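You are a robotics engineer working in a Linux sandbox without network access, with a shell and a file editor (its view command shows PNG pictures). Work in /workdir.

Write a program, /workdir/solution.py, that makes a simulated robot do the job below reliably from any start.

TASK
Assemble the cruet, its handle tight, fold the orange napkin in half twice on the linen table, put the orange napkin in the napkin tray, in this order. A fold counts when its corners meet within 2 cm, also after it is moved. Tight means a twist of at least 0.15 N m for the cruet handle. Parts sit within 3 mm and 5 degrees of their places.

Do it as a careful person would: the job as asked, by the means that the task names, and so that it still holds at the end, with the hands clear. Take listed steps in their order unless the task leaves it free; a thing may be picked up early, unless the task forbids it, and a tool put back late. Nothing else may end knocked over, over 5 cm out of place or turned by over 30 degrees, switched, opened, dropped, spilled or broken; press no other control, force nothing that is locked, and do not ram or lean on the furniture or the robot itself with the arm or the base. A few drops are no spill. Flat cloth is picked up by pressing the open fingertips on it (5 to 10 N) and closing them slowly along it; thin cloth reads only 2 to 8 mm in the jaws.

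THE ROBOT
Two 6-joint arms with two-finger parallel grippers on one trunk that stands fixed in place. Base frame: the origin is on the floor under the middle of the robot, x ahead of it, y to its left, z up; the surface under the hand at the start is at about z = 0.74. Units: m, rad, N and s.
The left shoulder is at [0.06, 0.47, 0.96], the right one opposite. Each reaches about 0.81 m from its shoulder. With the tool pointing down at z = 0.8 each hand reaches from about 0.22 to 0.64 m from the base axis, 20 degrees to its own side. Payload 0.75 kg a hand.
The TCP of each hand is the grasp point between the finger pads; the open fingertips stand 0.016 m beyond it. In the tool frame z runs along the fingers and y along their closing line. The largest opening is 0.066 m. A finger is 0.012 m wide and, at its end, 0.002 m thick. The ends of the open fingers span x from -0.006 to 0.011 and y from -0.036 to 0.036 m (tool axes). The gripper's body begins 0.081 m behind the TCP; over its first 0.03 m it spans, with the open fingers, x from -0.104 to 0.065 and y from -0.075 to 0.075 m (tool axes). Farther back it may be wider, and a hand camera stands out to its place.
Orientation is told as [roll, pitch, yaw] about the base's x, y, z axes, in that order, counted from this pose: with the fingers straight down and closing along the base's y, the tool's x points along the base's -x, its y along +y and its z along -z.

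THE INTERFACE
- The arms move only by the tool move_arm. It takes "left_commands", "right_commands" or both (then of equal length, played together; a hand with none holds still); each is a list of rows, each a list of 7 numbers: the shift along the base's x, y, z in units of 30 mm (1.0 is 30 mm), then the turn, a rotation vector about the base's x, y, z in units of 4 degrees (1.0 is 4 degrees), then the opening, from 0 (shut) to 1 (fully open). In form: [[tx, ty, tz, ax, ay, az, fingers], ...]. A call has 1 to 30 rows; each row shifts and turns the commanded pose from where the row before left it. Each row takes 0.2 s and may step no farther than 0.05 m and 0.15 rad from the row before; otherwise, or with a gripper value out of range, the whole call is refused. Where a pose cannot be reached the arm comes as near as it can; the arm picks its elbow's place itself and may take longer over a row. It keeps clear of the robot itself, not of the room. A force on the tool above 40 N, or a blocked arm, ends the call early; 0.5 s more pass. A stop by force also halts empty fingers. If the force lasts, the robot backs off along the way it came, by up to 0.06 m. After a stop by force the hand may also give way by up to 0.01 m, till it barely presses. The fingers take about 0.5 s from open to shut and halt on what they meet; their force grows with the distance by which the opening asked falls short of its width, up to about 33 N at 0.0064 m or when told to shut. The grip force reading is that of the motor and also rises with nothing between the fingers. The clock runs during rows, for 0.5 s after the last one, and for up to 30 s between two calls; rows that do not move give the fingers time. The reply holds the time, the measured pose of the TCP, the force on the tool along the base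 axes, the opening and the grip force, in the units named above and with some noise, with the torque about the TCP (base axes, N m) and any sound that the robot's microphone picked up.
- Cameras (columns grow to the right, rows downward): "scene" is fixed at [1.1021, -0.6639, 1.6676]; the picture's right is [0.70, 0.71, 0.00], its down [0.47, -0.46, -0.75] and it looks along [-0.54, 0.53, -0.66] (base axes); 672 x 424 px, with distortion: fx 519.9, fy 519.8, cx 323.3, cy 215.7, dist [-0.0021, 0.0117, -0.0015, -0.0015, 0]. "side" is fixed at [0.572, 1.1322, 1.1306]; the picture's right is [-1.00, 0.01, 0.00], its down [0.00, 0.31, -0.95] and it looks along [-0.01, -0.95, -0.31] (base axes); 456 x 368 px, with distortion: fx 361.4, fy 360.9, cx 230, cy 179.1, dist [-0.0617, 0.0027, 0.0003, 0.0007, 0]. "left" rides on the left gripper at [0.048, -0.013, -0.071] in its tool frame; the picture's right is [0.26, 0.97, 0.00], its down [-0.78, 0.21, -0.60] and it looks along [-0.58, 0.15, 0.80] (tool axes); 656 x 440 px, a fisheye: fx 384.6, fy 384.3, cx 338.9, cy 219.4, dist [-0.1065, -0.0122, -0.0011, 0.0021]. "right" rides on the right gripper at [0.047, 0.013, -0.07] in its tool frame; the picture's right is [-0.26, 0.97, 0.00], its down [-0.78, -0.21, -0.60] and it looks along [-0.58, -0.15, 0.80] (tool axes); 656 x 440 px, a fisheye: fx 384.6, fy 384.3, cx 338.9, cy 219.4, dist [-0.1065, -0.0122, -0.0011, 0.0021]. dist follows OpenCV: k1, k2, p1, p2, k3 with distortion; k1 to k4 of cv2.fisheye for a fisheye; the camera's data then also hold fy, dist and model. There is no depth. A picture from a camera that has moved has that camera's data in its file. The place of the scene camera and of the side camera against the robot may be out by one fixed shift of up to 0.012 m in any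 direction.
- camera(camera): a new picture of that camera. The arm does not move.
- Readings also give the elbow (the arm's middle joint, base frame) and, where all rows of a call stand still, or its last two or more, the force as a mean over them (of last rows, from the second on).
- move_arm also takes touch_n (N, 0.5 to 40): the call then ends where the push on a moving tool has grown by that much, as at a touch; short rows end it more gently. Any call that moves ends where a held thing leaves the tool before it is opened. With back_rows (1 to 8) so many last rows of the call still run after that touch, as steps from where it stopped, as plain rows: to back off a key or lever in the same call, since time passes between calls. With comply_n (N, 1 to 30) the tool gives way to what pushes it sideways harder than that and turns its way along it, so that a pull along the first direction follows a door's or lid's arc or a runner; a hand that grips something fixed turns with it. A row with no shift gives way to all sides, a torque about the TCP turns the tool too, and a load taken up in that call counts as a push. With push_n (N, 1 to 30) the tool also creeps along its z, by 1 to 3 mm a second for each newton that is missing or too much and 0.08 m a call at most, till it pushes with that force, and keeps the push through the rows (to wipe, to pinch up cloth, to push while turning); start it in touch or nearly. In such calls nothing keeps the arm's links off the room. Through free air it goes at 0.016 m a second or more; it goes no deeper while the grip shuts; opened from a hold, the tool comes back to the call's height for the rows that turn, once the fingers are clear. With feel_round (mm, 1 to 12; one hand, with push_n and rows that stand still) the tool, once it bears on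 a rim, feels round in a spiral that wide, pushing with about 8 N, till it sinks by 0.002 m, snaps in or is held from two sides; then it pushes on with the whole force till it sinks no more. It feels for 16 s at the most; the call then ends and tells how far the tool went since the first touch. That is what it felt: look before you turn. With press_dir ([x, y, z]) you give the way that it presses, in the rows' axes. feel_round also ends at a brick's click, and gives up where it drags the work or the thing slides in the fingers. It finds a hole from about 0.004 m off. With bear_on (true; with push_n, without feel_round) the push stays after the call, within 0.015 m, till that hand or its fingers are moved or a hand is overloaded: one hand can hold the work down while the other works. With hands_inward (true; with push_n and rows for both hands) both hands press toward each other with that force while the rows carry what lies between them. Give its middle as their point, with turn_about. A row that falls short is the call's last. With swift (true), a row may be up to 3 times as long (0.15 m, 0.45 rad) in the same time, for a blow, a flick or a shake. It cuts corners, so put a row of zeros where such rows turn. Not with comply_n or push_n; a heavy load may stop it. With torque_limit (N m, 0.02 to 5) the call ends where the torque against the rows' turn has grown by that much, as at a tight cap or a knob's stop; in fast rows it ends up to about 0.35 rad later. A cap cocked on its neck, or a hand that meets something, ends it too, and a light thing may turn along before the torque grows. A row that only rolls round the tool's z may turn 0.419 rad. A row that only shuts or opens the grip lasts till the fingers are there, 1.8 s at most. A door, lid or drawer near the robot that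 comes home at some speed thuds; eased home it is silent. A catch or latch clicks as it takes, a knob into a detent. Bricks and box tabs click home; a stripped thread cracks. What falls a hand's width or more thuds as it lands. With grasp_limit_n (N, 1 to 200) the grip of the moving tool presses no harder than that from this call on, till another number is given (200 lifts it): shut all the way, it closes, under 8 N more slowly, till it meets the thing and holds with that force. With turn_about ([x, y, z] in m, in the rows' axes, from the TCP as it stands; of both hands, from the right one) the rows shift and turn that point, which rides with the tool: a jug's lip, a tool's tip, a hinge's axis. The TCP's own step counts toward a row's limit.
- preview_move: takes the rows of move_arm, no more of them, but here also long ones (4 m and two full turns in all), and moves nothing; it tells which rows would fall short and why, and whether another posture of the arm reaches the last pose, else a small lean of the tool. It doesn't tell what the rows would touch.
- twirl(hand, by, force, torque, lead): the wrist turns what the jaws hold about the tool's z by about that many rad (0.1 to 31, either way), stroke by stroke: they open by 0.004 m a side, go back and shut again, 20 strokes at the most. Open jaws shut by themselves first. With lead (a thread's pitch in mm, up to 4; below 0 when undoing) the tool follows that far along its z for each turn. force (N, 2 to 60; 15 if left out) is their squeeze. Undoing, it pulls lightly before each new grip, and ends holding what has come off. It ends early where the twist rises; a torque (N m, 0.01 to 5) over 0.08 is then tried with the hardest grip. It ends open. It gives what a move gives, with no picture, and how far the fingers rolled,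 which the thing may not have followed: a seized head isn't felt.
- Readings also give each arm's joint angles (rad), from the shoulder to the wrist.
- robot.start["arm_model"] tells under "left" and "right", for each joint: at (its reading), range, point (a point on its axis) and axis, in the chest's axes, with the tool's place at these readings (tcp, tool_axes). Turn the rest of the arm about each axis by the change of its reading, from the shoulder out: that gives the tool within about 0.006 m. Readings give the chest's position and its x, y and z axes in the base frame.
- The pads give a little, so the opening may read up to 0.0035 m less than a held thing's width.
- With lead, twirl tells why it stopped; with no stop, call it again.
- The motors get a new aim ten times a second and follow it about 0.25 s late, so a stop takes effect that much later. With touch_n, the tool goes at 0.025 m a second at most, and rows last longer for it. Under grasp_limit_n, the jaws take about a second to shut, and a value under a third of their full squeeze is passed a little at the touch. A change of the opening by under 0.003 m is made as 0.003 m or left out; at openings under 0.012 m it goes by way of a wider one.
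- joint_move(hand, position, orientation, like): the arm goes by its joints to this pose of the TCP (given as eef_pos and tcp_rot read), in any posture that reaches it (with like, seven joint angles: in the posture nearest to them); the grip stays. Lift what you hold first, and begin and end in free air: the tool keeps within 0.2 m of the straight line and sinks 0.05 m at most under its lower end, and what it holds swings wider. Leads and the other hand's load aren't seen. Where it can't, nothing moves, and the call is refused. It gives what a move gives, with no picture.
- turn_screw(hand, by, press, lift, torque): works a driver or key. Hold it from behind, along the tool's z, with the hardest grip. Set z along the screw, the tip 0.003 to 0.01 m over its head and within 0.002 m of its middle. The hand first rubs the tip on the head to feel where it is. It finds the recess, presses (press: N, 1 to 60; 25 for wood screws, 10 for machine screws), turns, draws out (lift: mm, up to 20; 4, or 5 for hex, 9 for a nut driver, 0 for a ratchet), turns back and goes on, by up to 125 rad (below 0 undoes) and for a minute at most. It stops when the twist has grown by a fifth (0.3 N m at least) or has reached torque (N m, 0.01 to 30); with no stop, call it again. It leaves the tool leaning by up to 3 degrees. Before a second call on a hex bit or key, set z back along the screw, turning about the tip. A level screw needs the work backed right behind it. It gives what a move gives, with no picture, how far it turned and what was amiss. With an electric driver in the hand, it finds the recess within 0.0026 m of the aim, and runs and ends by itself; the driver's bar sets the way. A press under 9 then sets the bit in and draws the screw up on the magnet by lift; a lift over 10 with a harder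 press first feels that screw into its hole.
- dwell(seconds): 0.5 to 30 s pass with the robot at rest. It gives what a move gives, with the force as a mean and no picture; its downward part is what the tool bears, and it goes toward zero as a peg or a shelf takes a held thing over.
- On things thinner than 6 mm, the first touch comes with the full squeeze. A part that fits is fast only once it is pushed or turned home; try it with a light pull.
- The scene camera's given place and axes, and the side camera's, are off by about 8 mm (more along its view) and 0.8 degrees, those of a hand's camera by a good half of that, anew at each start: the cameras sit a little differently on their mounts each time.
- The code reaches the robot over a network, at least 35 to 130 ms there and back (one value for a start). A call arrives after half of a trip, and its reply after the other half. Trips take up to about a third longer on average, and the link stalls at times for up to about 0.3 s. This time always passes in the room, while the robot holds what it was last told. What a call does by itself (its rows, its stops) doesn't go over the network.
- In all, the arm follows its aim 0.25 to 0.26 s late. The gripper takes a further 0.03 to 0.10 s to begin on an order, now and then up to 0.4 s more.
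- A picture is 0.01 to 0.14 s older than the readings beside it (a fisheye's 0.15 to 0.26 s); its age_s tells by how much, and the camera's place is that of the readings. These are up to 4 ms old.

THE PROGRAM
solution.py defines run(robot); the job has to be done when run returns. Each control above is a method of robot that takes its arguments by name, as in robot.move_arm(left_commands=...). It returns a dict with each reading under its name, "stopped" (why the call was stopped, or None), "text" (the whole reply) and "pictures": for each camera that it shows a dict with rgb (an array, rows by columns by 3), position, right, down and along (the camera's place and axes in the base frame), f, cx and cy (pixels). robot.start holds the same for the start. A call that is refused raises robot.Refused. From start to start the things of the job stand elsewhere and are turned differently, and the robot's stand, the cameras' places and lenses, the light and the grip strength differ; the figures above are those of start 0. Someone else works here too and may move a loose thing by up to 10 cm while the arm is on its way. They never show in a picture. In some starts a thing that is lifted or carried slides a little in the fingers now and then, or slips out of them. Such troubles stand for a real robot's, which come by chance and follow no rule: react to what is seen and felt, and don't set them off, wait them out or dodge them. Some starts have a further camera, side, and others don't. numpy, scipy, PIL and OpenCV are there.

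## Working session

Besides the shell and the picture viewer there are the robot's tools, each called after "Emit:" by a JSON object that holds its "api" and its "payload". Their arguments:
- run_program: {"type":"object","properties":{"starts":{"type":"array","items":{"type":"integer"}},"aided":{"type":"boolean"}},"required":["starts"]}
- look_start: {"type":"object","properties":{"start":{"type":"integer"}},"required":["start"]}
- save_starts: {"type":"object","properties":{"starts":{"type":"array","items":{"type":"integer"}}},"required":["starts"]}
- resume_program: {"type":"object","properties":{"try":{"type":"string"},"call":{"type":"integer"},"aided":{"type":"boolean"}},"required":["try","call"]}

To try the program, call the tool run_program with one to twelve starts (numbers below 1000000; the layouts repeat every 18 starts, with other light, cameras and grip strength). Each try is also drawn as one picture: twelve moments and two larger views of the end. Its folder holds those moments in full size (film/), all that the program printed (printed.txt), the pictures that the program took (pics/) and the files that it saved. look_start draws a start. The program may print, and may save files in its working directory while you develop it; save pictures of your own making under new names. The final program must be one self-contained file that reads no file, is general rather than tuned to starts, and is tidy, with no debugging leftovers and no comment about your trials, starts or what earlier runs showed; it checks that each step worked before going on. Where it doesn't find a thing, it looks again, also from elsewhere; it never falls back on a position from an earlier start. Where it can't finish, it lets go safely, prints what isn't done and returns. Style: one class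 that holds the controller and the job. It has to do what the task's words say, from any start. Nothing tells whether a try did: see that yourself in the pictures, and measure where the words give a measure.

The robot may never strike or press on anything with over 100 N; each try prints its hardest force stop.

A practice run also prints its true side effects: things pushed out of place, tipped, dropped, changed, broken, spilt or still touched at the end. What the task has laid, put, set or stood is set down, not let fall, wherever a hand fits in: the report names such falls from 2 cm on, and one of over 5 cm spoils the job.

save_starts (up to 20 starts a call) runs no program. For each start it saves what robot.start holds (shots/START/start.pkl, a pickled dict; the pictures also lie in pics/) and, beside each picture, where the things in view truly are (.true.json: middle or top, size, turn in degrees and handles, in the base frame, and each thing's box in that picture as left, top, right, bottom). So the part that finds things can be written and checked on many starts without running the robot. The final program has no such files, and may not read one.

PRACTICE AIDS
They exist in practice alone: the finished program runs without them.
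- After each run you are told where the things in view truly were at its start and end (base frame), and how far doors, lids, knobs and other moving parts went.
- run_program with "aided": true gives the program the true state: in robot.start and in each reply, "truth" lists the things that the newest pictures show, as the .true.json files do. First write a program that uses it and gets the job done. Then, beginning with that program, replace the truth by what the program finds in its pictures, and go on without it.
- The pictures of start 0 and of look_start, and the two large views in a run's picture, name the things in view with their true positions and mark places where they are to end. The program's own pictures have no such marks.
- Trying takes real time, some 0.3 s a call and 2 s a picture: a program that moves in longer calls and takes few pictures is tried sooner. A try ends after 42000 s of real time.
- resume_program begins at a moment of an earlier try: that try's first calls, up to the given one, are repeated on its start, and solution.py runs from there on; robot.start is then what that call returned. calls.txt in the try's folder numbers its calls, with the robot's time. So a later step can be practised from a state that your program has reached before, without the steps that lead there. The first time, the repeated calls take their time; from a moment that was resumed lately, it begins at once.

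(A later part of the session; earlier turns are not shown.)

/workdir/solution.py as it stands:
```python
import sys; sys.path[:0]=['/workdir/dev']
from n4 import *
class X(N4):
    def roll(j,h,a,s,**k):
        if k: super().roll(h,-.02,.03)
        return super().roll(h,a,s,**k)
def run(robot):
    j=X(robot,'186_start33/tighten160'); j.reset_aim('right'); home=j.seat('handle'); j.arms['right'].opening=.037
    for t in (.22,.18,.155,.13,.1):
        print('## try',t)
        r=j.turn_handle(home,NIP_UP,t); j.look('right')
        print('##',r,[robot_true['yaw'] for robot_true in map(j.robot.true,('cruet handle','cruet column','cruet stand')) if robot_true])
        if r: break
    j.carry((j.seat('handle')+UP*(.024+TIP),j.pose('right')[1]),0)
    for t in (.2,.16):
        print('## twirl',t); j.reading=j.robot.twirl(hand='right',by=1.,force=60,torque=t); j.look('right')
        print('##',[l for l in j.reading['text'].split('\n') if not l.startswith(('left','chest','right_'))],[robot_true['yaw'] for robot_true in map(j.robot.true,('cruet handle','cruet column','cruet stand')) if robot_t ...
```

```bash
cd /workdir; cat src/45_survey.py src/60_napkin_see.py src/70_napkin.py; cat tmp/whole.py; cat build.sh
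```

```text
    def find_stand(self, spread):
        """Look for the cruet stand from where the right hand is, then from above the right half of the table."""
        for spot in (None, (0.42, -0.35), (0.3, -0.25), (0.3, -0.5), (0.55, -0.45), (0.52, -0.2)):
            if spot:
                self.move({"right": (at_height(spot, TABLE_Z + 0.27), FINGERS_DOWN)}, step=0.04)
            view = self.look("right")
            fit = self.search_stand(view, view.place + 0.13 * bearing(heading(view.axes[:, 2])), spread)
            if fit.support > 0.6:
                return fit
        raise Unfinished("the cruet stand is not to be seen")

    def sight_marks(self, camera, stand, corners):
        """Take a picture and note the napkin's corners and the stand's rings in it."""
        view, marks = self.look(camera), {}
        for index, corner in enumerate(corners):
            corner = cloth_corner(view, corner, inward_ways(corners, index), 0.07)
            if corner is not None:
                marks[index] = corner
        if norm(view.place - stand) < 0.33:
            fit = self.search_stand(view, stand, ROUGH)
            if fit.support > 0.6 and fit.count > 250:
                for name in POTS:
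                    ray = fit.place + fit.axes @ at_height(PARTS[name].seat, RING_Z) - view.place
                    marks[name] = view.place + ray * (TRAY_Z + RING_Z - view.place[2]) / ray[2]
        self.note_marks(view, marks)

    def survey(self):
        """Look at the stand and the napkin from several sides, to learn where the hands and cameras truly are."""
        for hand in HANDS:
            self.reset_aim(hand)
        uncalibrated = set(HANDS)
        for _ in range(3):
            self.sightings, self.marks = [], {}
            stand, corners = self.find_stand(ROUGH).place, (cloth_outline([self.look("scene")], 0.0) or self.find_napkin(SPREAD)).corners
            near, left, right = (corners[0] + corners[1]) / 2, (corners[0] + corners[3]) / 2, corners[1:3].mean(0)
            self.sight_marks("scene", stand, corners)
            for stations in (((near, 0.23, 0.0, 0.02), (stand, 0.14, 0.0, 0.05)),
                             ((corners[0], 0.12, -0.8, 0.05), (stand, 0.14, -1.2, 0.05)),
                             ((left, 0.23, -1.57, 0.04), (stand, 0.14, 1.2, 0.05)),
                             ((corners[3], 0.12, -0.8, 0.08), (right, 0.23, 1.57, 0.04)),
                             ((left, 0.2, 0.0, 0.17), (corners[1], 0.16, 0.8, 0.05)),
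                             ((corners[0], 0.25, -0.8, 0.02), (stand, 0.22, 0.2, 0.15))):
                self.move({hand: viewpoint(*station) for hand, station in zip(HANDS, stations)}, step=0.04)
                uncalibrated = {hand for hand in sorted(uncalibrated) if self.calibrate_camera(hand) < 0.85}
                for hand in HANDS:
                    self.sight_marks(hand, stand, corners)
            if self.calibrate_arms() > 0.9 and all(name in self.marks for name in POTS):
                return
        raise Unfinished("the cameras' views do not agree")

    # ---- Seeing the napkin and its tray ----

    def stand_back(self, ahead=0.3, aside=0.24):
        self.move({hand: self.tips_at(hand, np.array([ahead, aside * SIDE[hand], TABLE_Z + 0.23]),
                                      pointing_down(-0.9 * SIDE[hand])) for hand in HANDS}, step=0.04)
        for hand in HANDS:
            self.reset_aim(hand)

    def overviews(self):
        """Pictures of the table from all cameras, with the hands somewhere else each time."""
        for spot in ((0.3, 0.24), (0.26, 0.4), (0.4, 0.45)):
            self.stand_back(*spot)
            yield [self.look(camera) for camera in ("scene", *HANDS)]

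    def find_napkin(self, shape):
        """The outline of the napkin, which has to lie flat in that shape."""
        for views in self.overviews():
            self.napkin = cloth_outline(views, shape.yaw)
            if self.napkin and np.abs(self.napkin.size - shape.size - 0.008).max() < 0.036:
                return self.napkin
        raise Unfinished(f"the napkin is not seen to lie {shape.name}")

    def check_unmoved(self, hands):
        """Before the fingers come down on the napkin, see that it still lies where it was found."""
        points = self.napkin.points[None, ::5]
        votes = sum(cloth_votes(view, points) / norm(points - view.place) for view in map(self.look, ("scene", *hands)))
        if np.mean(votes < 0) > 0.13:
            raise Missed("the napkin has been moved")

    def check_lifted(self, hand, start, end):
        """See that no layer has stayed on the table along a line from which the napkin was raised."""
        if np.mean(cloth_votes(self.look(hand), np.linspace(start, end, 20)[None]) > 0) > 0.4:
            raise Missed("a layer of the napkin has stayed on the table")

    def find_tray(self):
        """The middle of the napkin tray's rim and the way across it that leads to the left."""
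        for spot, yaw in (((0.45, 0.3), 0.0), ((0.45, 0.3), -1.57), ((0.45, 0.45), 0.0), ((0.6, 0.3), 0.0)):
            self.move({"left": viewpoint(at_height(spot, TABLE_Z), 0.25, yaw, 0.13)}, step=0.04)
            tray = square_rim([self.look("scene"), self.look("left")], at_height(spot, RIM_Z))
            if tray:
                return tray
        raise Unfinished("the napkin tray is not to be seen")


    # ---- Taking hold of cloth ----

    def press(self, hand, pose):
        """Go down from a pose until the fingertips press with about 7 N; returns the place that they are kept from."""
        self.settle(hand, pose, TIPS, 0.0015)
        level, depth = self.tips(hand)[2], 0.012
        for _ in range(4):
            self.lower(hand, depth, step=0.004)
            level -= depth
            depth = 0.0045 - (self.tips(hand)[2] - level)
            if depth < 0.0008:
                break
        return at_height(self.tips(hand), level)

    def outward(self, hand, place):
        return bearing(heading(place - self.arms[hand].true.points[0]))

    def shut(self, hand, poses, openings):
        """Shut the fingers slowly on the napkin while the hand goes through poses."""
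        self.taken[hand] = poses[-1]
        if self.follow({hand: poses}, rest=5, openings=openings):
            self.set_opening([hand], 0, rows=6)

    def pinch(self, hand, poses, openings, give=0.0):
        """Press the fingertips down from the first pose and shut them slowly, along the others."""
        (place, tool), self.arms[hand].opening = poses[0], openings[0]
        self.move({hand: (place + 0.06 * UP, tool)})
        self.check_unmoved([hand])
        self.move({hand: (place + 0.005 * UP, tool)}, step=0.02)
        shift = self.press(hand, poses[0]) - place - tool @ TIPS + give - 0.003 * self.outward(hand, place)
        self.shut(hand, [(place + shift, tool) for place, tool in poses], openings)
        self.check_hold([hand])

    def nip(self, hand, spot, yaw):
        """Pinch up a pleat that runs along yaw."""
        self.pinch(hand, [self.tips_at(hand, spot + 0.009 * UP, pointing_down(yaw))] * 7, np.linspace(0.044, 0, 7))

    def scoop(self, hand, spot, yaw, tilts):
        """Take up an edge on the left of yaw: one finger rests on a spot while the other sweeps the edge up to it."""
        openings = np.linspace(0.064, 0, 9)
        poses = [self.tips_at(hand, off(Record(origin=spot, yaw=yaw), 0, opening / 2, 0.01),
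                              turn(-tilt * bearing(yaw)) @ pointing_down(yaw))
                 for opening, tilt in zip(openings, np.linspace(*tilts, 9))]
        self.pinch(hand, poses, openings, 0.003 * bearing(yaw - np.pi / 2))

    def spade_pose(self, hand, corner, style, ahead, aside, height=0.006, progress=1.0, swivel=0.0):
        """The pose with one finger slanting above the other, the lower one's tip ahead and inboard of a corner."""
        side, (slant, roll) = SIDE[hand], [np.interp(progress, (0, 1), angles) for angles in (style.slants, style.rolls)]
        tool = pitched(hand, corner.yaw - side * (slant + swivel), style.pitch - swivel / 8, 0.0, style.spin - side * roll)
        tips = off(corner, ahead, -side * aside, height) + (style.opening / 2 + 0.002) * upper_side(tool)
        return tips - tool @ TIPS, tool

    def slip_under(self, hand, corner, style, entry):
        """Slip the lower finger under a raised edge, so far from its corner, and slide it to where it is to grip."""
        self.arms[hand].opening = style.opening
        goals = [{hand: self.spade_pose(hand, corner, style, *point)} for point in (
            (-0.02, entry - 0.008, 0.035, 0), (-0.022, entry, style.height, 0), (0.018, entry, style.height, 0),
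            (0.018, max(entry - 0.04, style.grip[1]), 0.006, 0.67), style.grip)]
        self.move(*goals[:2])
        self.move(*goals[2:], step=0.01)

    def margin(self, hand, corner, style):
        """How far the cloth reaches outward from the lower finger; somewhat too far if its edge is out of sight."""
        (ahead, aside), outward = style.grip, np.arange(0, 0.045, 0.001)
        line = np.array([[off(corner, ahead + 0.01, SIDE[hand] * (out - aside), 0.007) for out in outward]])
        votes = cloth_votes(self.look(hand), line)[0]
        return outward[votes > 0].max(initial=0 if (votes < 0).any() else aside + 0.012)

    def grip_corner(self, hand, corner, style):
        """Shift along the edge that lies on the lower finger until its corner is where it should be, and grip."""
        for _ in range(4):
            excess = self.margin(hand, corner, style) - style.grip[1]
            shift = excess if abs(excess) > 0.0055 else 0.0
            if shift:
                corner.origin = off(corner, 0, SIDE[hand] * shift)
                self.move({hand: self.spade_pose(hand, corner, style, *style.grip)}, step=0.005)
            if shift <= 0:
                break
        self.grips[hand] = Record(margin=style.grip[1] + excess - shift, spin=style.spin)
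        self.shut_on_lower_finger(hand, corner, style)

    def shut_on_lower_finger(self, hand, corner, style):
        place, tool = self.spade_pose(hand, corner, style, *style.grip, swivel=style.swivel)
        if style.swivel:
            self.move({hand: (place, tool)}, step=0.01)
        openings = np.linspace(style.opening, 0, 7)
        self.shut(hand, [(place + (opening - style.opening) / 2 * upper_side(tool), tool) for opening in openings], openings)

    def hover(self, hand, corner, style, height):
        spot = off(corner, 0, SIDE[hand] * (height - 0.05), height)
        self.move({hand: self.holding(hand, spot, pitched(hand, corner.yaw, 0.15, style.lean, style.spin))}, step=0.035)

    def find_corner(self, hand, corner, style):
        """The place of a corner, seen from close above."""
        side, self.arms[hand].opening = SIDE[hand], OPENING
        self.hover(hand, corner, style, 0.06)
        seen = fit_edges([self.look(hand)], corner, [(0.06, 0), (0, 0), (0, -0.04 * side)][::side], 0.05, 0.5)
        if not seen:
            raise Missed("a corner of the napkin is not where it should be")
        return seen.origin

    def take_corner(self, hand, corner, raised, style):
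        """Grip a corner flat, by way of a point of its hem that the other hand has raised; returns the corner."""
        for closeness in (1.0, 0.85):
            place = self.find_corner(hand, corner, style)
            corner = Record(origin=place, yaw=heading(raised - place) + SIDE[hand] * np.pi / 2)
            self.check_hold(set(HANDS) - {hand})
            self.slip_under(hand, corner, style, norm((raised - place)[:2]) - closeness * style.gap)
            self.grip_corner(hand, corner, style)
            if self.holds_cloth(hand):
                return corner
            self.lift_off([hand])
        raise Missed("a corner of the napkin could not be gripped")

    def holding(self, hand, spot, tool, way=None):
        """The pose with the fingertips at a spot, leaning that way, or from the shoulder, as far as it takes to reach."""
        axis = np.cross(self.outward(hand, spot) if way is None else way, UP)
        poses = [(spot - leaning @ TIPS, leaning) for leaning in (turn(lean * axis) @ tool for lean in np.arange(0, 1.1, 0.03))]
        return next((pose for pose in poses if self.reaches(hand, pose)), poses[-1])

    def holds_cloth(self, hand):
        return 0.0008 < self.width(hand) < 0.014

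    def check_hold(self, hands):
        if not all(map(self.holds_cloth, hands)):
            raise Missed("the napkin is not in the fingers")

    def drop_flaps(self, poses, way, width):
        """Open the hands with the fingers on the cloth's side at rest, so that the held corners fall flat that way."""
        openings = np.linspace(0, width, 5)
        paths = {}
        for hand, (place, tool) in poses.items():
            aside = at_height(tool[:, 1] * np.sign(tool[:, 1] @ way), abs(tool[2, 1]))
            paths[hand] = [self.holding(hand, place + tool @ TIPS + opening / 2 * aside, tool) for opening in openings]
        self.follow(paths, rest=3, openings=openings)
        self.lift_off(poses, 0.004 * way)

    def lift_off(self, hands, shift=0.0):
        self.move(*[{hand: self.holding(hand, self.tips(hand) + shift + rise * UP, self.pose(hand)[1]) for hand in hands}
                    for rise in (0.005, 0.08)], step=0.015)

    def let_go(self, hands):
        self.set_opening(hands, 0.06)
        self.lift_off(hands)

    def set_down(self):
        """Take what the hands hold of the napkin back to where they took it, let it go and draw the hands out."""
        poses = {hand: (place + 0.025 * UP, tool) for hand, (place, tool) in self.taken.items()
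                 if self.arms[hand].opening == 0 and self.holds_cloth(hand)}
        for hand in set(HANDS) - set(poses):
            self.draw_out(hand)
        if poses:
            self.move(poses, step=0.015)
            self.set_opening(poses, 0.055)
        for hand in poses:
            self.draw_out(hand)

    def draw_out(self, hand):
        self.lift_off([hand], -0.045 * at_height(self.pose(hand)[1][:, 2], 0))

    # ---- Folding the napkin ----

    def slide_napkin(self, hem):
        """Draw the open napkin by its leading half until its near hem lies where both hands can slip under it."""
        def at(hand, frame, height):
            spot = off(frame, 0.255 if shift[0] > -0.015 else 0.06, 0.135 * SIDE[hand], height)
            return self.tips_at(hand, spot, pointing_down(heading(self.outward(hand, spot))))

        shift, spin = OPEN_HEM.origin - hem.origin, OPEN_HEM.yaw - hem.yaw
        self.set_opening(HANDS, 0.015, rows=1)
        self.move({hand: at(hand, hem, 0.07) for hand in HANDS})
        self.check_unmoved(HANDS)
        self.move({hand: at(hand, hem, 0.02) for hand in HANDS})
        frames = [Record(origin=hem.origin + t * shift, yaw=hem.yaw + t * spin) for t in np.linspace(0, 1, 20)]
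        levels = {hand: self.press(hand, at(hand, hem, 0.01))[2] - TABLE_Z for hand in HANDS}
        self.follow({hand: [at(hand, frame, levels[hand]) for frame in frames] for hand in HANDS}, push_n=4)
        self.lift_off(HANDS)

    def take_hem(self, hem):
        """Take the near hem by its corners: each hand in turn raises it for the other."""
        self.nip("left", off(hem, 0.012), hem.yaw)
        tool = turn(-0.65 * bearing(hem.yaw)) @ pointing_down(hem.yaw - 0.25)
        self.move({"left": self.holding("left", off(hem, 0.02, 0, 0.06), tool)}, step=0.015)
        corner = Record(origin=off(hem, -0.015, -0.135), yaw=hem.yaw - 0.1)
        self.take_corner("right", corner, off(hem, 0.008), UNDER_PLEAT)
        self.let_go(["left"])
        corner = Record(origin=off(hem, -0.02, 0.13), yaw=hem.yaw + 0.1)
        self.hover("left", corner, UNDER_CORNER, 0.1)
        self.move({"right": self.holding("right", RAISED_CORNER, pitched("right", 0.3, -0.1, 0.3))})
        self.take_corner("left", corner, RAISED_CORNER - [0.022, 0, 0], UNDER_CORNER)

    def off_centre(self):
        """How far left of the held hem's middle the middle between the hands is."""
        return (self.grips["right"].margin - self.grips["left"].margin) / 2

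    def hem_poses(self, hem, ahead, height, pitch=0.0, lean=0.28):
        """Poses that hold the hem by its corners, ahead of the line on which it is to lie."""
        return {hand: self.holding(hand, off(hem, ahead, self.off_centre() + SIDE[hand] * self.span / 2, height),
                                   pitched(hand, hem.yaw, pitch, lean, grip.spin), bearing(hem.yaw) if pitch < 0 else None)
                for hand, grip in self.grips.items()}

    def lower_hem(self, hem, by_corners=True):
        """The hem that lies on the table under the hands, found by its corners or else by its line alone."""
        views = [self.look(camera) for camera in ("scene", *HANDS)]
        if by_corners:
            return fit_edges(views, hem, [(0.04, HALF), (0, HALF), (0, -HALF), (0.04, -HALF)], 0.03, 0.12) or hem
        line = fit_edges(views, hem, [(0, HALF - 0.02), (0, 0.02 - HALF)], 0.03, 0.08) or hem
        return Record(origin=off(hem, (line.origin - hem.origin) @ bearing(line.yaw)), yaw=line.yaw)

    def stretch(self, hem, length, *point):
        """Part the hands until the edge between them holds them back."""
        for self.span in length - sum(grip.margin for grip in self.grips.values()) + np.arange(-0.012, 0.05, 0.007):
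            self.move(self.hem_poses(hem, *point), step=0.018, rest=2)
            lag = self.span - norm(self.tips("left") - self.tips("right"))
            if lag > 0.005:
                break
        self.span -= lag - 0.002
        self.check_hold(HANDS)

    def hang(self):
        """Lift the napkin over the place where it is to lie."""
        self.stretch(OPEN_HEM, 2 * HALF, 0.05, 0.13)
        self.move(self.hem_poses(OPEN_HEM, 0.09, 0.35), self.hem_poses(FOLDED_HEM, -0.02, 0.35), step=0.02, rest=10)

    def lay_leg(self, hem, leg):
        """Lead the held hem along a leg that is aimed at the lower hem; returns the last poses."""
        aim = Record(origin=off(hem, *CREEP[:2]), yaw=hem.yaw + CREEP[2])
        path = [self.hem_poses(aim, *point) for point in leg]
        self.move(*path, step=0.012)
        self.check_hold(HANDS)
        return path[-1]

    def lay_folded(self):
        """Lay the lower half of the hanging napkin down and bring the upper half back, anew if that drags it along."""
        hem = Record(origin=off(FOLDED_HEM, 0.003, -0.008), yaw=FOLDED_HEM.yaw + 0.015)
        self.lay_leg(hem, LAYING_OUT)
        hem = self.lower_hem(hem, by_corners=False)
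        for leg in (LAYING_BACK, LAYING_ANEW, LAYING_ANEW):
            self.lay_leg(hem, leg)
            before = self.lower_hem(hem)
            poses = self.lay_leg(before, LAYING_DOWN)
            limit = Record(origin=off(before, -0.014), yaw=before.yaw)
            hem = self.lower_hem(limit)
            if all((off(hem, 0, left) - limit.origin) @ bearing(limit.yaw) > -0.001 for left in (-HALF, HALF)):
                break
        self.drop_flaps(poses, -bearing(before.yaw), 0.04)

    def take_pair(self, fold, pair):
        """The left hand scoops up the fold and raises the strip's end for the right to grip its two open corners."""
        fold.origin = self.find_corner("left", fold, UNDER_PAIR)
        self.scoop("left", off(fold, 0.017, -0.034), fold.yaw, next(self.bites))
        top, tool = off(fold, 0.023, -0.05, 0.058), turn(-0.8 * bearing(fold.yaw)) @ pointing_down(fold.yaw)
        self.move({"left": self.holding("left", top, tool)}, step=0.015)
        self.check_lifted("left", off(fold, 0.012, -0.04), off(fold, 0.012, -0.075))
        pair.origin = self.take_corner("right", pair, top - 0.02 * bearing(fold.yaw), UNDER_FOLD).origin

    def take_fold(self, fold, pair):
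        """The left hand lets the fold go and grips its corner flat, by way of the hem that the right now raises."""
        tool = pitched("right", pair.yaw + UNDER_FOLD.slants[1] + UNDER_FOLD.swivel, 0.7, 0.0, -0.1)
        poses = {"left": self.holding("left", off(fold, 0.015, -0.055, 0.04), self.pose("left")[1])}
        self.move({"right": self.holding("right", off(pair, *UNDER_FOLD.grip, 0.02), tool), **poses}, step=0.01)
        self.drop_flaps(poses, bearing(fold.yaw + np.pi / 2), 0.05)
        fold = Record(origin=off(fold, -0.015, -0.01), yaw=fold.yaw)
        self.hover("left", fold, UNDER_PAIR, 0.08)
        self.move({"right": self.holding("right", off(pair, 0.024, 0.046, 0.06), tool)}, step=0.01)
        self.check_lifted("right", off(pair, 0.025, 0.015), off(pair, 0.025, 0.045))
        self.take_corner("left", fold, off(pair, 0.004, 0.046), UNDER_PAIR)

    def far_end(self, end, radius):
        """The strip's end that lies on the table, found by its two free corners."""
        half = STRIP / 2
        views, pair = [self.look(camera) for camera in ("scene", *HANDS)], Record(origin=off(end, 0, -half), yaw=end.yaw)
        pair = fit_edges(views, pair, [(-0.08, 0), (0, 0), (0, 0.16)], radius, 4 * radius) or pair
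        return Record(origin=off(pair, 0.007, 0.079), yaw=pair.yaw + 0.01)

    def flip_end(self):
        """Draw the strip within reach by its near end and turn that end over onto the far one."""
        end = FAR_END
        self.stretch(end, STRIP, -0.17, 0.09, 0.2, 0.42)
        for leg, radius in zip(FLIPPING, (0.0, 0.07, 0.03)):
            self.check_hold(HANDS)
            end = self.far_end(end, radius) if radius else end
            self.move(*[self.hem_poses(end, *point, 0.42) for point in leg], step=0.012)
        self.drop_flaps(self.hem_poses(end, *FLIPPING[-1][-1], 0.42), bearing(end.yaw), 0.04)

    def near_hem(self):
        napkin = self.find_napkin(SPREAD)
        return Record(origin=napkin.corners[:2].mean(0), yaw=heading(napkin.corners[0] - napkin.corners[1]) - np.pi / 2)

    def first_fold(self):
        hem = self.near_hem()
        for slack in (0.015, 0.03):
            if norm(hem.origin - OPEN_HEM.origin) > slack or abs(hem.yaw - OPEN_HEM.yaw) > 3.5 * slack:
                self.slide_napkin(hem)
                hem = self.near_hem()
        self.take_hem(hem)
        self.hang()
        self.lay_folded()
        self.find_napkin(HALVED)

    def second_fold(self):
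        strip = self.find_napkin(HALVED)
        fold, pair = [Record(origin=corner, yaw=strip.yaw) for corner in strip.corners[:2]]
        self.take_pair(fold, pair)
        self.take_fold(fold, pair)
        self.flip_end()
        self.find_napkin(QUARTERED)

    # ---- Putting the napkin away ----

    def take_side(self, square):
        """Grip all layers flat at the middle of the first fold, which the right hand raises by the second."""
        spine = Record(origin=square.corners[0], yaw=square.yaw)
        side = Record(origin=off(spine, HALF), yaw=spine.yaw - np.pi / 2)
        self.scoop("right", off(spine, 0.045, -0.028), spine.yaw + np.pi / 2, (0.04, 0.08))
        self.move({"right": self.holding("right", off(spine, 0.04, -0.035, 0.055), pitched("right", spine.yaw, 0.55, 0.4))}, step=0.01)
        self.move({"left": self.spade_pose("left", side, UNDER_SIDE, -0.08, 0.06, 0.12)}, step=0.035)
        self.slip_under("left", side, UNDER_SIDE, 0.105)
        self.move({"right": self.holding("right", off(spine, 0.04, -0.035, 0.02), pitched("right", spine.yaw, 0.55, 0.4))}, step=0.01)
        self.shut_on_lower_finger("left", side, UNDER_SIDE)
        self.check_hold(["left"])
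        self.drop_flaps({"right": self.pose("right")}, -bearing(spine.yaw), 0.05)
        self.move({"right": self.holding("right", off(spine, 0, -0.25, 0.22), pointing_down(0.9))}, step=0.04)
        return side

    def lay_in_tray(self, side, tray):
        """Draw the folded napkin over the tray's rim and lay it down on the floor of the tray."""
        def at(spot, yaw, pitch):
            return {"left": self.holding("left", spot, pitched("left", yaw, pitch, 0.0, UNDER_SIDE.spin))}

        path = [at(off(tray, ahead, 0, height), tray.yaw - np.pi, pitch) for ahead, height, pitch in CARRYING]
        self.move(at(self.tips("left") + 0.03 * UP, side.yaw, 0.7), *path, step=0.012)
        self.drop_flaps(path[-1], bearing(tray.yaw), 0.03)

    def put_away(self):
        tray = self.find_tray()
        side = self.take_side(self.find_napkin(QUARTERED))
        again = square_rim([self.look("scene")], tray.origin)
        if again and again.merit > SURE and norm(again.origin - tray.origin) > 0.012:
            tray = again
        self.lay_in_tray(side, tray)
        inside = (self.find_napkin(QUARTERED).points - tray.origin) @ turn(UP * tray.yaw)[:, :2]
        if np.mean(np.abs(inside).max(1) < RIM / 2) < 0.95:
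            raise Unfinished("the napkin is not within the tray's rim")

import sys; sys.path[:0]=['/workdir/dev']
from n4 import *
def run(robot): N4(robot).run()
#!/bin/bash
cd /workdir; cat src/*.py > job.py; python3 -c "import ast;ast.parse(open('job.py').read())"
python3 dev/lint.py
```

```bash
cd /workdir; cat dev/n4.py dev/tr.py dev/vw.py; cat tmp/s.sh
```

```text
"""tracing on top of the napkin pipeline"""
from tr import *
import os,job
del Exp.tips
def variant():
    n=int(open('/workdir/tmp/variant').read()); open('/workdir/tmp/variant','w').write(str(n+1)); return n
def i(v): return str(np.round(np.array(v)*1e3).astype(int).tolist()).replace(', ',',')
def rel(f,p): return (p-at_height(f.origin,0))@turn(UP*f.yaw)
_fit=job.fit_edges
class N4(Trace):
    grips={}; stage=0; limit=.035; busy=('orange napkin',)
    def __init__(j,robot,state=None):
        super().__init__(robot,state); j.bites=cycle(BITES)
        for h in HANDS: j.arms[h].ranges=np.array([[-3.054,3.054],[-1.815,1.2217],[.035,3.107],[-3.054,3.054],[-1.83,2.199],[-3.054,3.054]])
        def fit(views,frame,path,*a):
            r=_fit(views,frame,path,*a); C=j.T(False)[0]
            if not r: print(f'[{j.robot.n}] NO FIT',i(rel(frame,C))); return r
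            K=np.array(path)[1:-1]; Q=rel(r,C)
            print(f'[{j.robot.n}] fit {r.merit:.2f} moved',i(rel(frame,r.origin)[:2]),i(r.yaw-frame.yaw),'true',*[f'{k}'+i(Q[k,:2]-p) for p in K for k in range(4) if norm(Q[k]-[*p,0])<.03]); j.frame=r
            return r
        job.fit_edges=fit
    def watch(j):
        j.busy=tuple(set(j.busy)|{'orange napkin'}); super().watch()
    def T(j,new=True):
        if new: j.robot.camera(camera='scene')
        t=j.robot.true('orange napkin')
        return (np.array(t['own_corners'])-UP*.74,t['top_z']-.74) if t else (np.zeros((4,3)),0)
    def W(j): return 'w'+i([j.width(h)*10 for h in HANDS])
    def state(j,l,yaw=None,new=True):
        C,top=j.T(new); M=turn(UP*(j.frame.yaw if yaw is None else yaw))[:,:2]
        pairs=((0,3),(1,2)) if j.stage<2 else ((3,2),(0,2),(1,2),(0,3),(0,1),(3,1)); g=max(norm(C[a]-C[b]) for a,b in pairs)
        print(f'[{j.robot.n}] ##',l,*[f'{a}-{b}'+i((C[a]-C[b])@M) for a,b in pairs[:3]],'z',i(C[:,2]),'gap',i(g),'top',i(top))
        return g
    def C(j,l,*cams):
        j.pics(*cams); C,top=j.T(); print(f'[{j.robot.n}]',l,i(C),j.W(),*[h[0]+i(j.tips(h)-UP*.74) for h in HANDS]); return C+UP*.74
    def held_at(j,hand,new=False):
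        C=j.T(new)[0]+UP*.74; return hand[0]+' '+' '.join(f'{k}'+i((C[k]-j.tips(hand))@j.pose(hand)[1]) for k in range(4) if norm(C[k]-j.tips(hand))<.07 and C[k,2]>.746)
    def find_napkin(j,*a,**k):
        n=super().find_napkin(*a,**k); C=j.T(False)[0]
        print(f'[{j.robot.n}] found',i(n.corners[:,:2]),'size',i(n.size),'yaw',round(n.yaw,2),'fill',round(n.area/n.size.prod(),2),'err',i([e for e in (norm((C-c)[:,:2]).min() for c in n.corners) if e<.06])); return n
    def find_tray(j):
        t=super().find_tray(); T=j.robot.true('napkin tray'); print(f'[{j.robot.n}] tray',round(t.merit,2),i(t.origin),round(np.degrees(t.yaw)),T and (i(T['centre']),T['yaw'])); return t
    def shut_on_lower_finger(j,h,corner,style):
        C=j.T(False)[0]; Q=rel(corner,C)
        print(f'[{j.robot.n}] margin',i(j.grips[h].margin),'moved',i(rel(corner,j.frame.origin)[1]),'tip',i(rel(corner,j.tips(h)-UP*.74-(j.width(h)/2+.002)*upper_side(j.pose(h)[1]))),*[f'{k}'+i(Q[k]) for k in range(4) if norm(Q[k])<.07]); return super().shut_on_lower_finger(h,corner,style)
    def shut(j,h,*a):
        super().shut(h,*a); print(f'[{j.robot.n}] shut',j.W(),j.held_at(h,True))
    def set_down(j):
        print(f'[{j.robot.n}] FAIL set_down',sys.exc_info()[1]); super().set_down()
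    def check_unmoved(j,hands):
        P=j.napkin.points[None,::5]; V=[]; look=j.look; j.look=lambda c:V.append(look(c)) or V[-1]
        try: super().check_unmoved(hands)
        finally: del j.look; v=sum(cloth_votes(x,P)/norm(P-x.place) for x in V); print(f'[{j.robot.n}] unmoved {np.mean(v<0):.3f} {np.mean(v>0):.2f}')
    def first_fold(j): j.save('cruet'); super().first_fold()
    def take_fold(j,*a):
        j.args=a; j.save('pair'); super().take_fold(*a)
    def take_hem(j,hem):
        j.hem=hem; j.save('take'); return super().take_hem(hem)
    def hang(j):
        j.save('two'); super().hang(); print('span',i(j.span),j.W(),j.held_at('left',True),j.held_at('right')); j.save('hang')
    def drop_flaps(j,poses,*a):
        j.T(); print(f'[{j.robot.n}] drop',j.W(),*[j.held_at(h)+' at'+i(rel(j.frame,j.tips(h))-UP*.74) for h in poses],i(rel(j.frame,j.T(False)[0])[1:3]) if j.stage==1 else ''); super().drop_flaps(poses,*a)
    def lay_folded(j,*a):
        r=super().lay_folded(*a); j.stage=1; j.state('fold1'); j.save('fold1'); return r
    def lay_leg(j,hem,leg):
        j.leg=leg
        if leg is job.LAYING_ANEW: print(f'[{j.robot.n}] FAIL anew',i(rel(j.frame,j.T(False)[0])))
        return super().lay_leg(hem,leg)
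    def lower_hem(j,*a,**k):
        V=[]; look=j.look; j.look=lambda c:V.append(look(c)) or V[-1]
        try: h=super().lower_hem(*a,**k)
        finally: del j.look
        A=np.arange(.13,.23,.001)
        if j.leg is job.LAYING_DOWN: print('   ## creep',i(rel(a[0],np.array([off(h,0,y) for y in (HALF,-HALF)]))[:,0]-.014),'fold at',i([A[cloth_votes(v,np.array([[off(h,x,y,.004) for x in A]]))[0]>0].max(initial=0) for v,y in zip(V[1:],(.15,-.15))]),'tips',*[i(rel(h,j.tips(x))[:2]) for x in HANDS])
        return h
    def flip_end(j,*a):
        j.args=a; j.save('held2'); r=super().flip_end(*a); j.stage=2; j.state(f'fold2 span {j.span:.3f}'); j.save('fold2'); return r
    def top_view(j):
        c=j.robot.true('orange napkin')['centre']; j.set_opening(HANDS,.066,1)
        j.move({'left':j.holding('left',np.array([c[0]-.06,c[1]+.07,.92]),pointing_down(-.9)),'right':j.holding('right',np.array([.3,-.24,.97]),pointing_down(.9))},step=.04); j.pics('left'); print('TOP',j.robot.n)
    def scoop(j,*a):
        super().scoop(*a)
        if j.stage==2: j.state('held3',new=False)
    def lay_in_tray(j,*a):
        j.state('held4'); j.args=a; j.save('held4')
        super().lay_in_tray(*a); j.move({'left':viewpoint(at_height(a[1].origin,TABLE_Z),.2,0,.06)}); j.pics('left'); j.state('tray',0); print(j.robot.true('napkin tray')['centre'],i(np.array(j.robot.true('orange napkin')['corners'])-a[1].origin))
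"""Exp with a trace of the job's steps (out.txt) and of true movements of things"""
from exp import *
import job,traceback,time
FULL=dict(column='cruet column',handle='cruet handle',mustard='mustard pot',oregano='oregano pot',pepper='pepper pot',salt='salt pot',stand='cruet stand')
def mm(v): return '('+' '.join(f'{x*1000:.1f}' for x in v)+')'
def short(x):
    if isinstance(x,(bool,np.bool_,str,int)) or x is None: return str(x)[:70]
    if isinstance(x,(float,np.floating)): return f'{x:.3f}'
    if isinstance(x,np.ndarray) and x.shape==(3,): return mm(x)
    if isinstance(x,Record) and hasattr(x,'support'): return f'fit{mm(x.place)} s{x.support:.2f} n{x.count} c{getattr(x,"colour",0):.2f}'
    if isinstance(x,Record) and hasattr(x,'twist'): return f'{"S" if x.reached else "-"} {x.twist:.2f}'
    if isinstance(x,Record) and hasattr(x,'torque'): return str(x.torque)
    return ''
class Trace(Exp):
    last={}; depth=0
    def rel(s,n):
        a,b=s.robot.true(FULL[n]),s.robot.true(FULL['stand'])
        if not(a and b): return ''
        f=lambda t:at_height(t['centre'],t['foot_top_z'][0])
        return f"true{mm(f(a)-f(b)-turn(UP*np.radians(b['yaw']+90))@PARTS[n].seat)} tilt{a['tilt']}"
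    def watch(s):
        for t in s.robot.truth or []:
            if 'centre' in t and 'bread' not in t['name']:
                c=np.array(t['centre']); o=s.last.get(t['name'])
                if o is None or norm(c-o[0])>.012 or abs(t.get('tilt',0)-o[1])>4:
                    if o is not None and (t['name'] not in s.busy or abs(t.get('tilt',0)-o[1])>4): print(f'  !! [{s.robot.n}]',t['name'],mm(o[0]),'->',mm(c),t.get('yaw'),'tilt',t.get('tilt'))
                    s.last[t['name']]=c,t.get('tilt',0)
    busy=()
    def play(s,*a,**k):
        r=super().play(*a,**k)
        extra=[x for x in s.reading['text'].split('\n') if not x.startswith(('left_','right_','chest','t:','left joints allow','right joints allow','stop'))]
        if r or extra: print(f'  ** [{s.robot.n}]',(r or '')[:110],*extra)
        s.watch(); return r
    def look(s,c):
        v=super().look(c); s.watch(); return v
    def search_part(s,*a):
        s.lastfit=super().search_part(*a); return s.lastfit
def traced(name,extra=None,save=False):
    def f(s,*a,**k):
        n0=s.robot.n
        if save: s.save(f'{name}{n0}')
        if name=='insert': s.busy=(FULL[a[0]],)
        r=getattr(super(Trace,s),name)(*a,**k)
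        if name=='sits': s.busy=()
        print(f'[{n0}-{s.robot.n}]',name,*filter(None,map(short,a)),'->',short(r),extra(s,*a) if extra else ''); return r
    setattr(Trace,name,f)
traced('pick',lambda s,n:f'w{s.width("right")} {short(s.lastfit)}'); traced('insert',lambda s,n:mm(s.held_pose()[0]-s.seat(n))); traced('put_back'); traced('wiggle'); traced('take_stock')
traced('sight_held',lambda s,v,n:f'held{mm(s.held[0])} pitch{np.degrees(s.held[1][0,2]):.1f} seen{mm(s.held_pose()[0]-s.seat(n))} {s.rel(n)}')
traced('sits',lambda s,n:f'seen{mm(s.places[n]-s.seat(n))} {s.rel(n)}')
traced('is_down'); traced('turn_handle',lambda s,*a:f'w{s.width("right")}'); traced('tighten',lambda s:(s.look('right') and 0,s.rel('handle'),[(t['centre'],t['yaw']) for t in map(s.robot.true,('cruet handle','cruet stand')) if t]),save=True)
traced('fit_part',save=True)
"""views of a recorded run"""
from off import *
import glob,pickle
def job_of(state):
    j=Job.__new__(Job); d=pickle.load(open(glob.glob('/workdir/runs/'+state+'.pkl')[0],'rb')); vars(j).update(d); j.robot=Fake(None); return j
def views_of(j,run,calls):
    S={s['n']:s for s in shots(glob.glob('/workdir/runs/'+run+'*')[0])}; out=[]
    for c in calls:
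        feed(j,S[c]); v=j.look(S[c]['cam']); v.poses={h:j.pose(h) for h in HANDS}; v.w={h:j.width(h) for h in HANDS}; v.truth=S[c]['truth']; out.append(v)
    return out
def draw(v,lines,k=1):
    im=cv2.resize(v.rgb[...,::-1].astype(np.uint8),None,fx=k,fy=k,interpolation=cv2.INTER_CUBIC); im=(255*(im/255)**.7).astype(np.uint8)
    for P,c in lines: cv2.polylines(im,[np.round(project(v,np.array(P))*k).astype(np.int32)],False,c,1,cv2.LINE_AA)
    return im
#!/bin/bash
# very short report
cd /workdir; for r in "$@"; do for d in runs/${r}*; do echo "== $d" $(grep SAVED $d/out.txt | grep -v "fit_part\|tighten" | awk '{print $2"@"$4}'); grep "##\|FAIL\|\*\*\|!!\|False\|NO FIT\|Error\|Stopped" $d/out.txt | grep -v "!!.*cruet handle\|!!.*orange\|bread\|0.080 -> False\|torque grew\|held[34]\|${SKIP:-zzzz}" | sed "s/\.0\b//g;s/ hand out of reach, approached as far as the arm can/ OOR/;s/out of reach, approached as far as the arm can/OOR/" | sed "s,: row [0-9]* (row [0-9]*: the arm would,,;s,; short by.*,," | cut -c1-120 | head -${HEAD:-12}; done; done
```

```bash
cd /workdir; ./build.sh; cp tmp/whole.py solution.py; cat dev/exp.py | head -80
```

```text
"""dev helpers for experiments"""
import sys; sys.path[:0]=['/workdir/dev','/workdir']
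from rec import Rec
import pickle,glob
from job import *
np.set_printoptions(precision=3,suppress=True,linewidth=200)
def leaning(hand,p,closing,lean):
    """closing: yaw of closing line (0 = along y); lean about the closing line, + = fingers point along +x of that yaw"""
    return turn(UP*closing)@turn([0,-lean,0])@FINGERS_DOWN
class Exp(Job):
    def __init__(s,robot,state=None):
        sys.stdout=open('out.txt','w',buffering=1)
        if state and robot.start['t']>0:
            s.robot=Rec(robot); d=pickle.load(open(glob.glob('/workdir/runs/'+state+'.pkl')[0],'rb')); s.robot.n=d.pop('n'); vars(s).update(d)
        else: super().__init__(Rec(robot))
    def save(s,tag):
        pickle.dump(dict({k:v for k,v in vars(s).items() if k not in('robot','sightings','bites') and not callable(v)},n=s.robot.n,sightings=[]),open(f'{tag}.pkl','wb')); print('SAVED',tag,'call',s.robot.n)
    def calibrate_arms(s):
        r=super().calibrate_arms(); print('calib',r,*[np.degrees(a.read.rest-a.true.rest).round(1) for a in s.arms.values()],[(v.camera[0],len(n)) for v,n,_ in s.sightings]); return r
    def sh(s,l,hands=HANDS):
        r=s.reading
        print(f'[{s.robot.n}]',l,'t',r['t'],r['stopped'] or '',*[f"{h[0].upper()} {s.pose(h)[0]} F{r[h+'_wrist_force']} w{r[h+'_grip_width']} g{r[h+'_grasp_force']}" for h in hands],
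              *[x for x in r['text'].split('\n') if not x.startswith(('left_','right_','chest','t:','left joints allow','right joints allow','stopped'))])
    def pics(s,*cams):
        for c in cams: s.robot.camera(camera=c)
    def nap(s,l=''):
        s.robot.camera(camera='scene'); t=s.robot.true('orange napkin')
        print('   napkin',l,(np.array(t['own_corners'])*1000-[0,0,740]).round().astype(int).tolist(),{k:v for k,v in t.items() if k not in('name','box','corners','own_corners','centre')})
        return np.array(t['own_corners'])
    def pinch0(j,goals,w=.04,n=7):
        H=list(goals)
        def at(z): return {h:(at_height(p,TABLE_Z+z)-R[:,2]*TIP,R) for h,(p,R) in goals.items()}
        for h in H: j.arms[h].opening=w
        j.move(at(.12),at(.04)); j.move(at(.006),step=.008)
        j.stay(H,8,push_n=n); j.sh('push',H); j.pics(*H)
        rows=[[0]*6+[x/OPENING] for x in np.linspace(w,0,8)]+[[0]*7]*2
        j.reading=j.robot.move_arm(push_n=n,**{h+'_commands':rows for h in H})
        for h in H: j.arms[h].opening=0; j.arms[h].aim=j.read_pose(h)
        j.sh('shut',H); j.pics(*H)
    def tips(j,goals,step=.015):
        j.move({h:(np.array(p)+UP*TABLE_Z-R@[.0033,0,TIP],R) for h,(p,R) in goals.items()},step=step)
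    def pinch1(j,goals,w=.044,n=7,shift=None,k=5):
        H=list(goals)
        for h in H: j.arms[h].opening=w
        j.tips({h:(at_height(p,.06),R) for h,(p,R) in goals.items()},.035); j.tips({h:(at_height(p,.005),R) for h,(p,R) in goals.items()},.01)
        j.stay(H,6,push_n=n); j.sh('push',H); j.pics(*H)
        rows={h+'_commands':[[*((shift or {}).get(h,np.zeros(3))/k/.03),0,0,0,x/OPENING] for x in np.linspace(w,0,k+1)[1:]]+[[0]*7]*2 for h in H}
        j.reading=j.robot.move_arm(push_n=n,**rows)
        for h in H: j.arms[h].opening=0; j.arms[h].aim=j.read_pose(h)
        j.sh('shut',H); j.pics(*H)
    def path(j,pts,step=.015,**k):
        return j.move(*[{h:(np.array(p)+UP*TABLE_Z-R@[.0033,0,TIP],R) for h,(p,R) in g.items()} for g in pts],step=step,**k)
    def tip(j,h):
        p,R=j.pose(h); return p+R@[.0033,0,TIP]-UP*TABLE_Z
    def spin(j,c,r=.1,a0=0,a1=np.pi/2,c1=None):
        c1=c if c1 is None else c1
        def at(a,z):
            g={}
            for h in HANDS:
                p=c+(c1-c)*(a-a0)/(a1-a0)+SIDE[h]*r*bearing(a+np.pi/2); d=p-[.06,.47*SIDE[h],0]
                g[h]=(p+UP*z,pointing_down(heading(d),np.arcsin(max(.15,(norm(d)-.56)/.216))))
            return g
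        for h in HANDS: j.arms[h].opening=.012
        j.path([at(a0,.06)],.03); j.path([at(a0,.006)],.01); j.stay(HANDS,6,push_n=4); j.sh('push'); z={h:j.tip(h)[2] for h in HANDS}
        for k in range(2):
            A=a0+(a1-a0)*(k+np.arange(1,7)/6)/2
            j.path([{h:(p+UP*z[h],R) for h,(p,R) in at(a,0).items()} for a in A],.008,push_n=4); j.sh('spin'); j.nap()
        j.path([at(a1,.08)],.02); j.pics('left','right'); j.nap()
```

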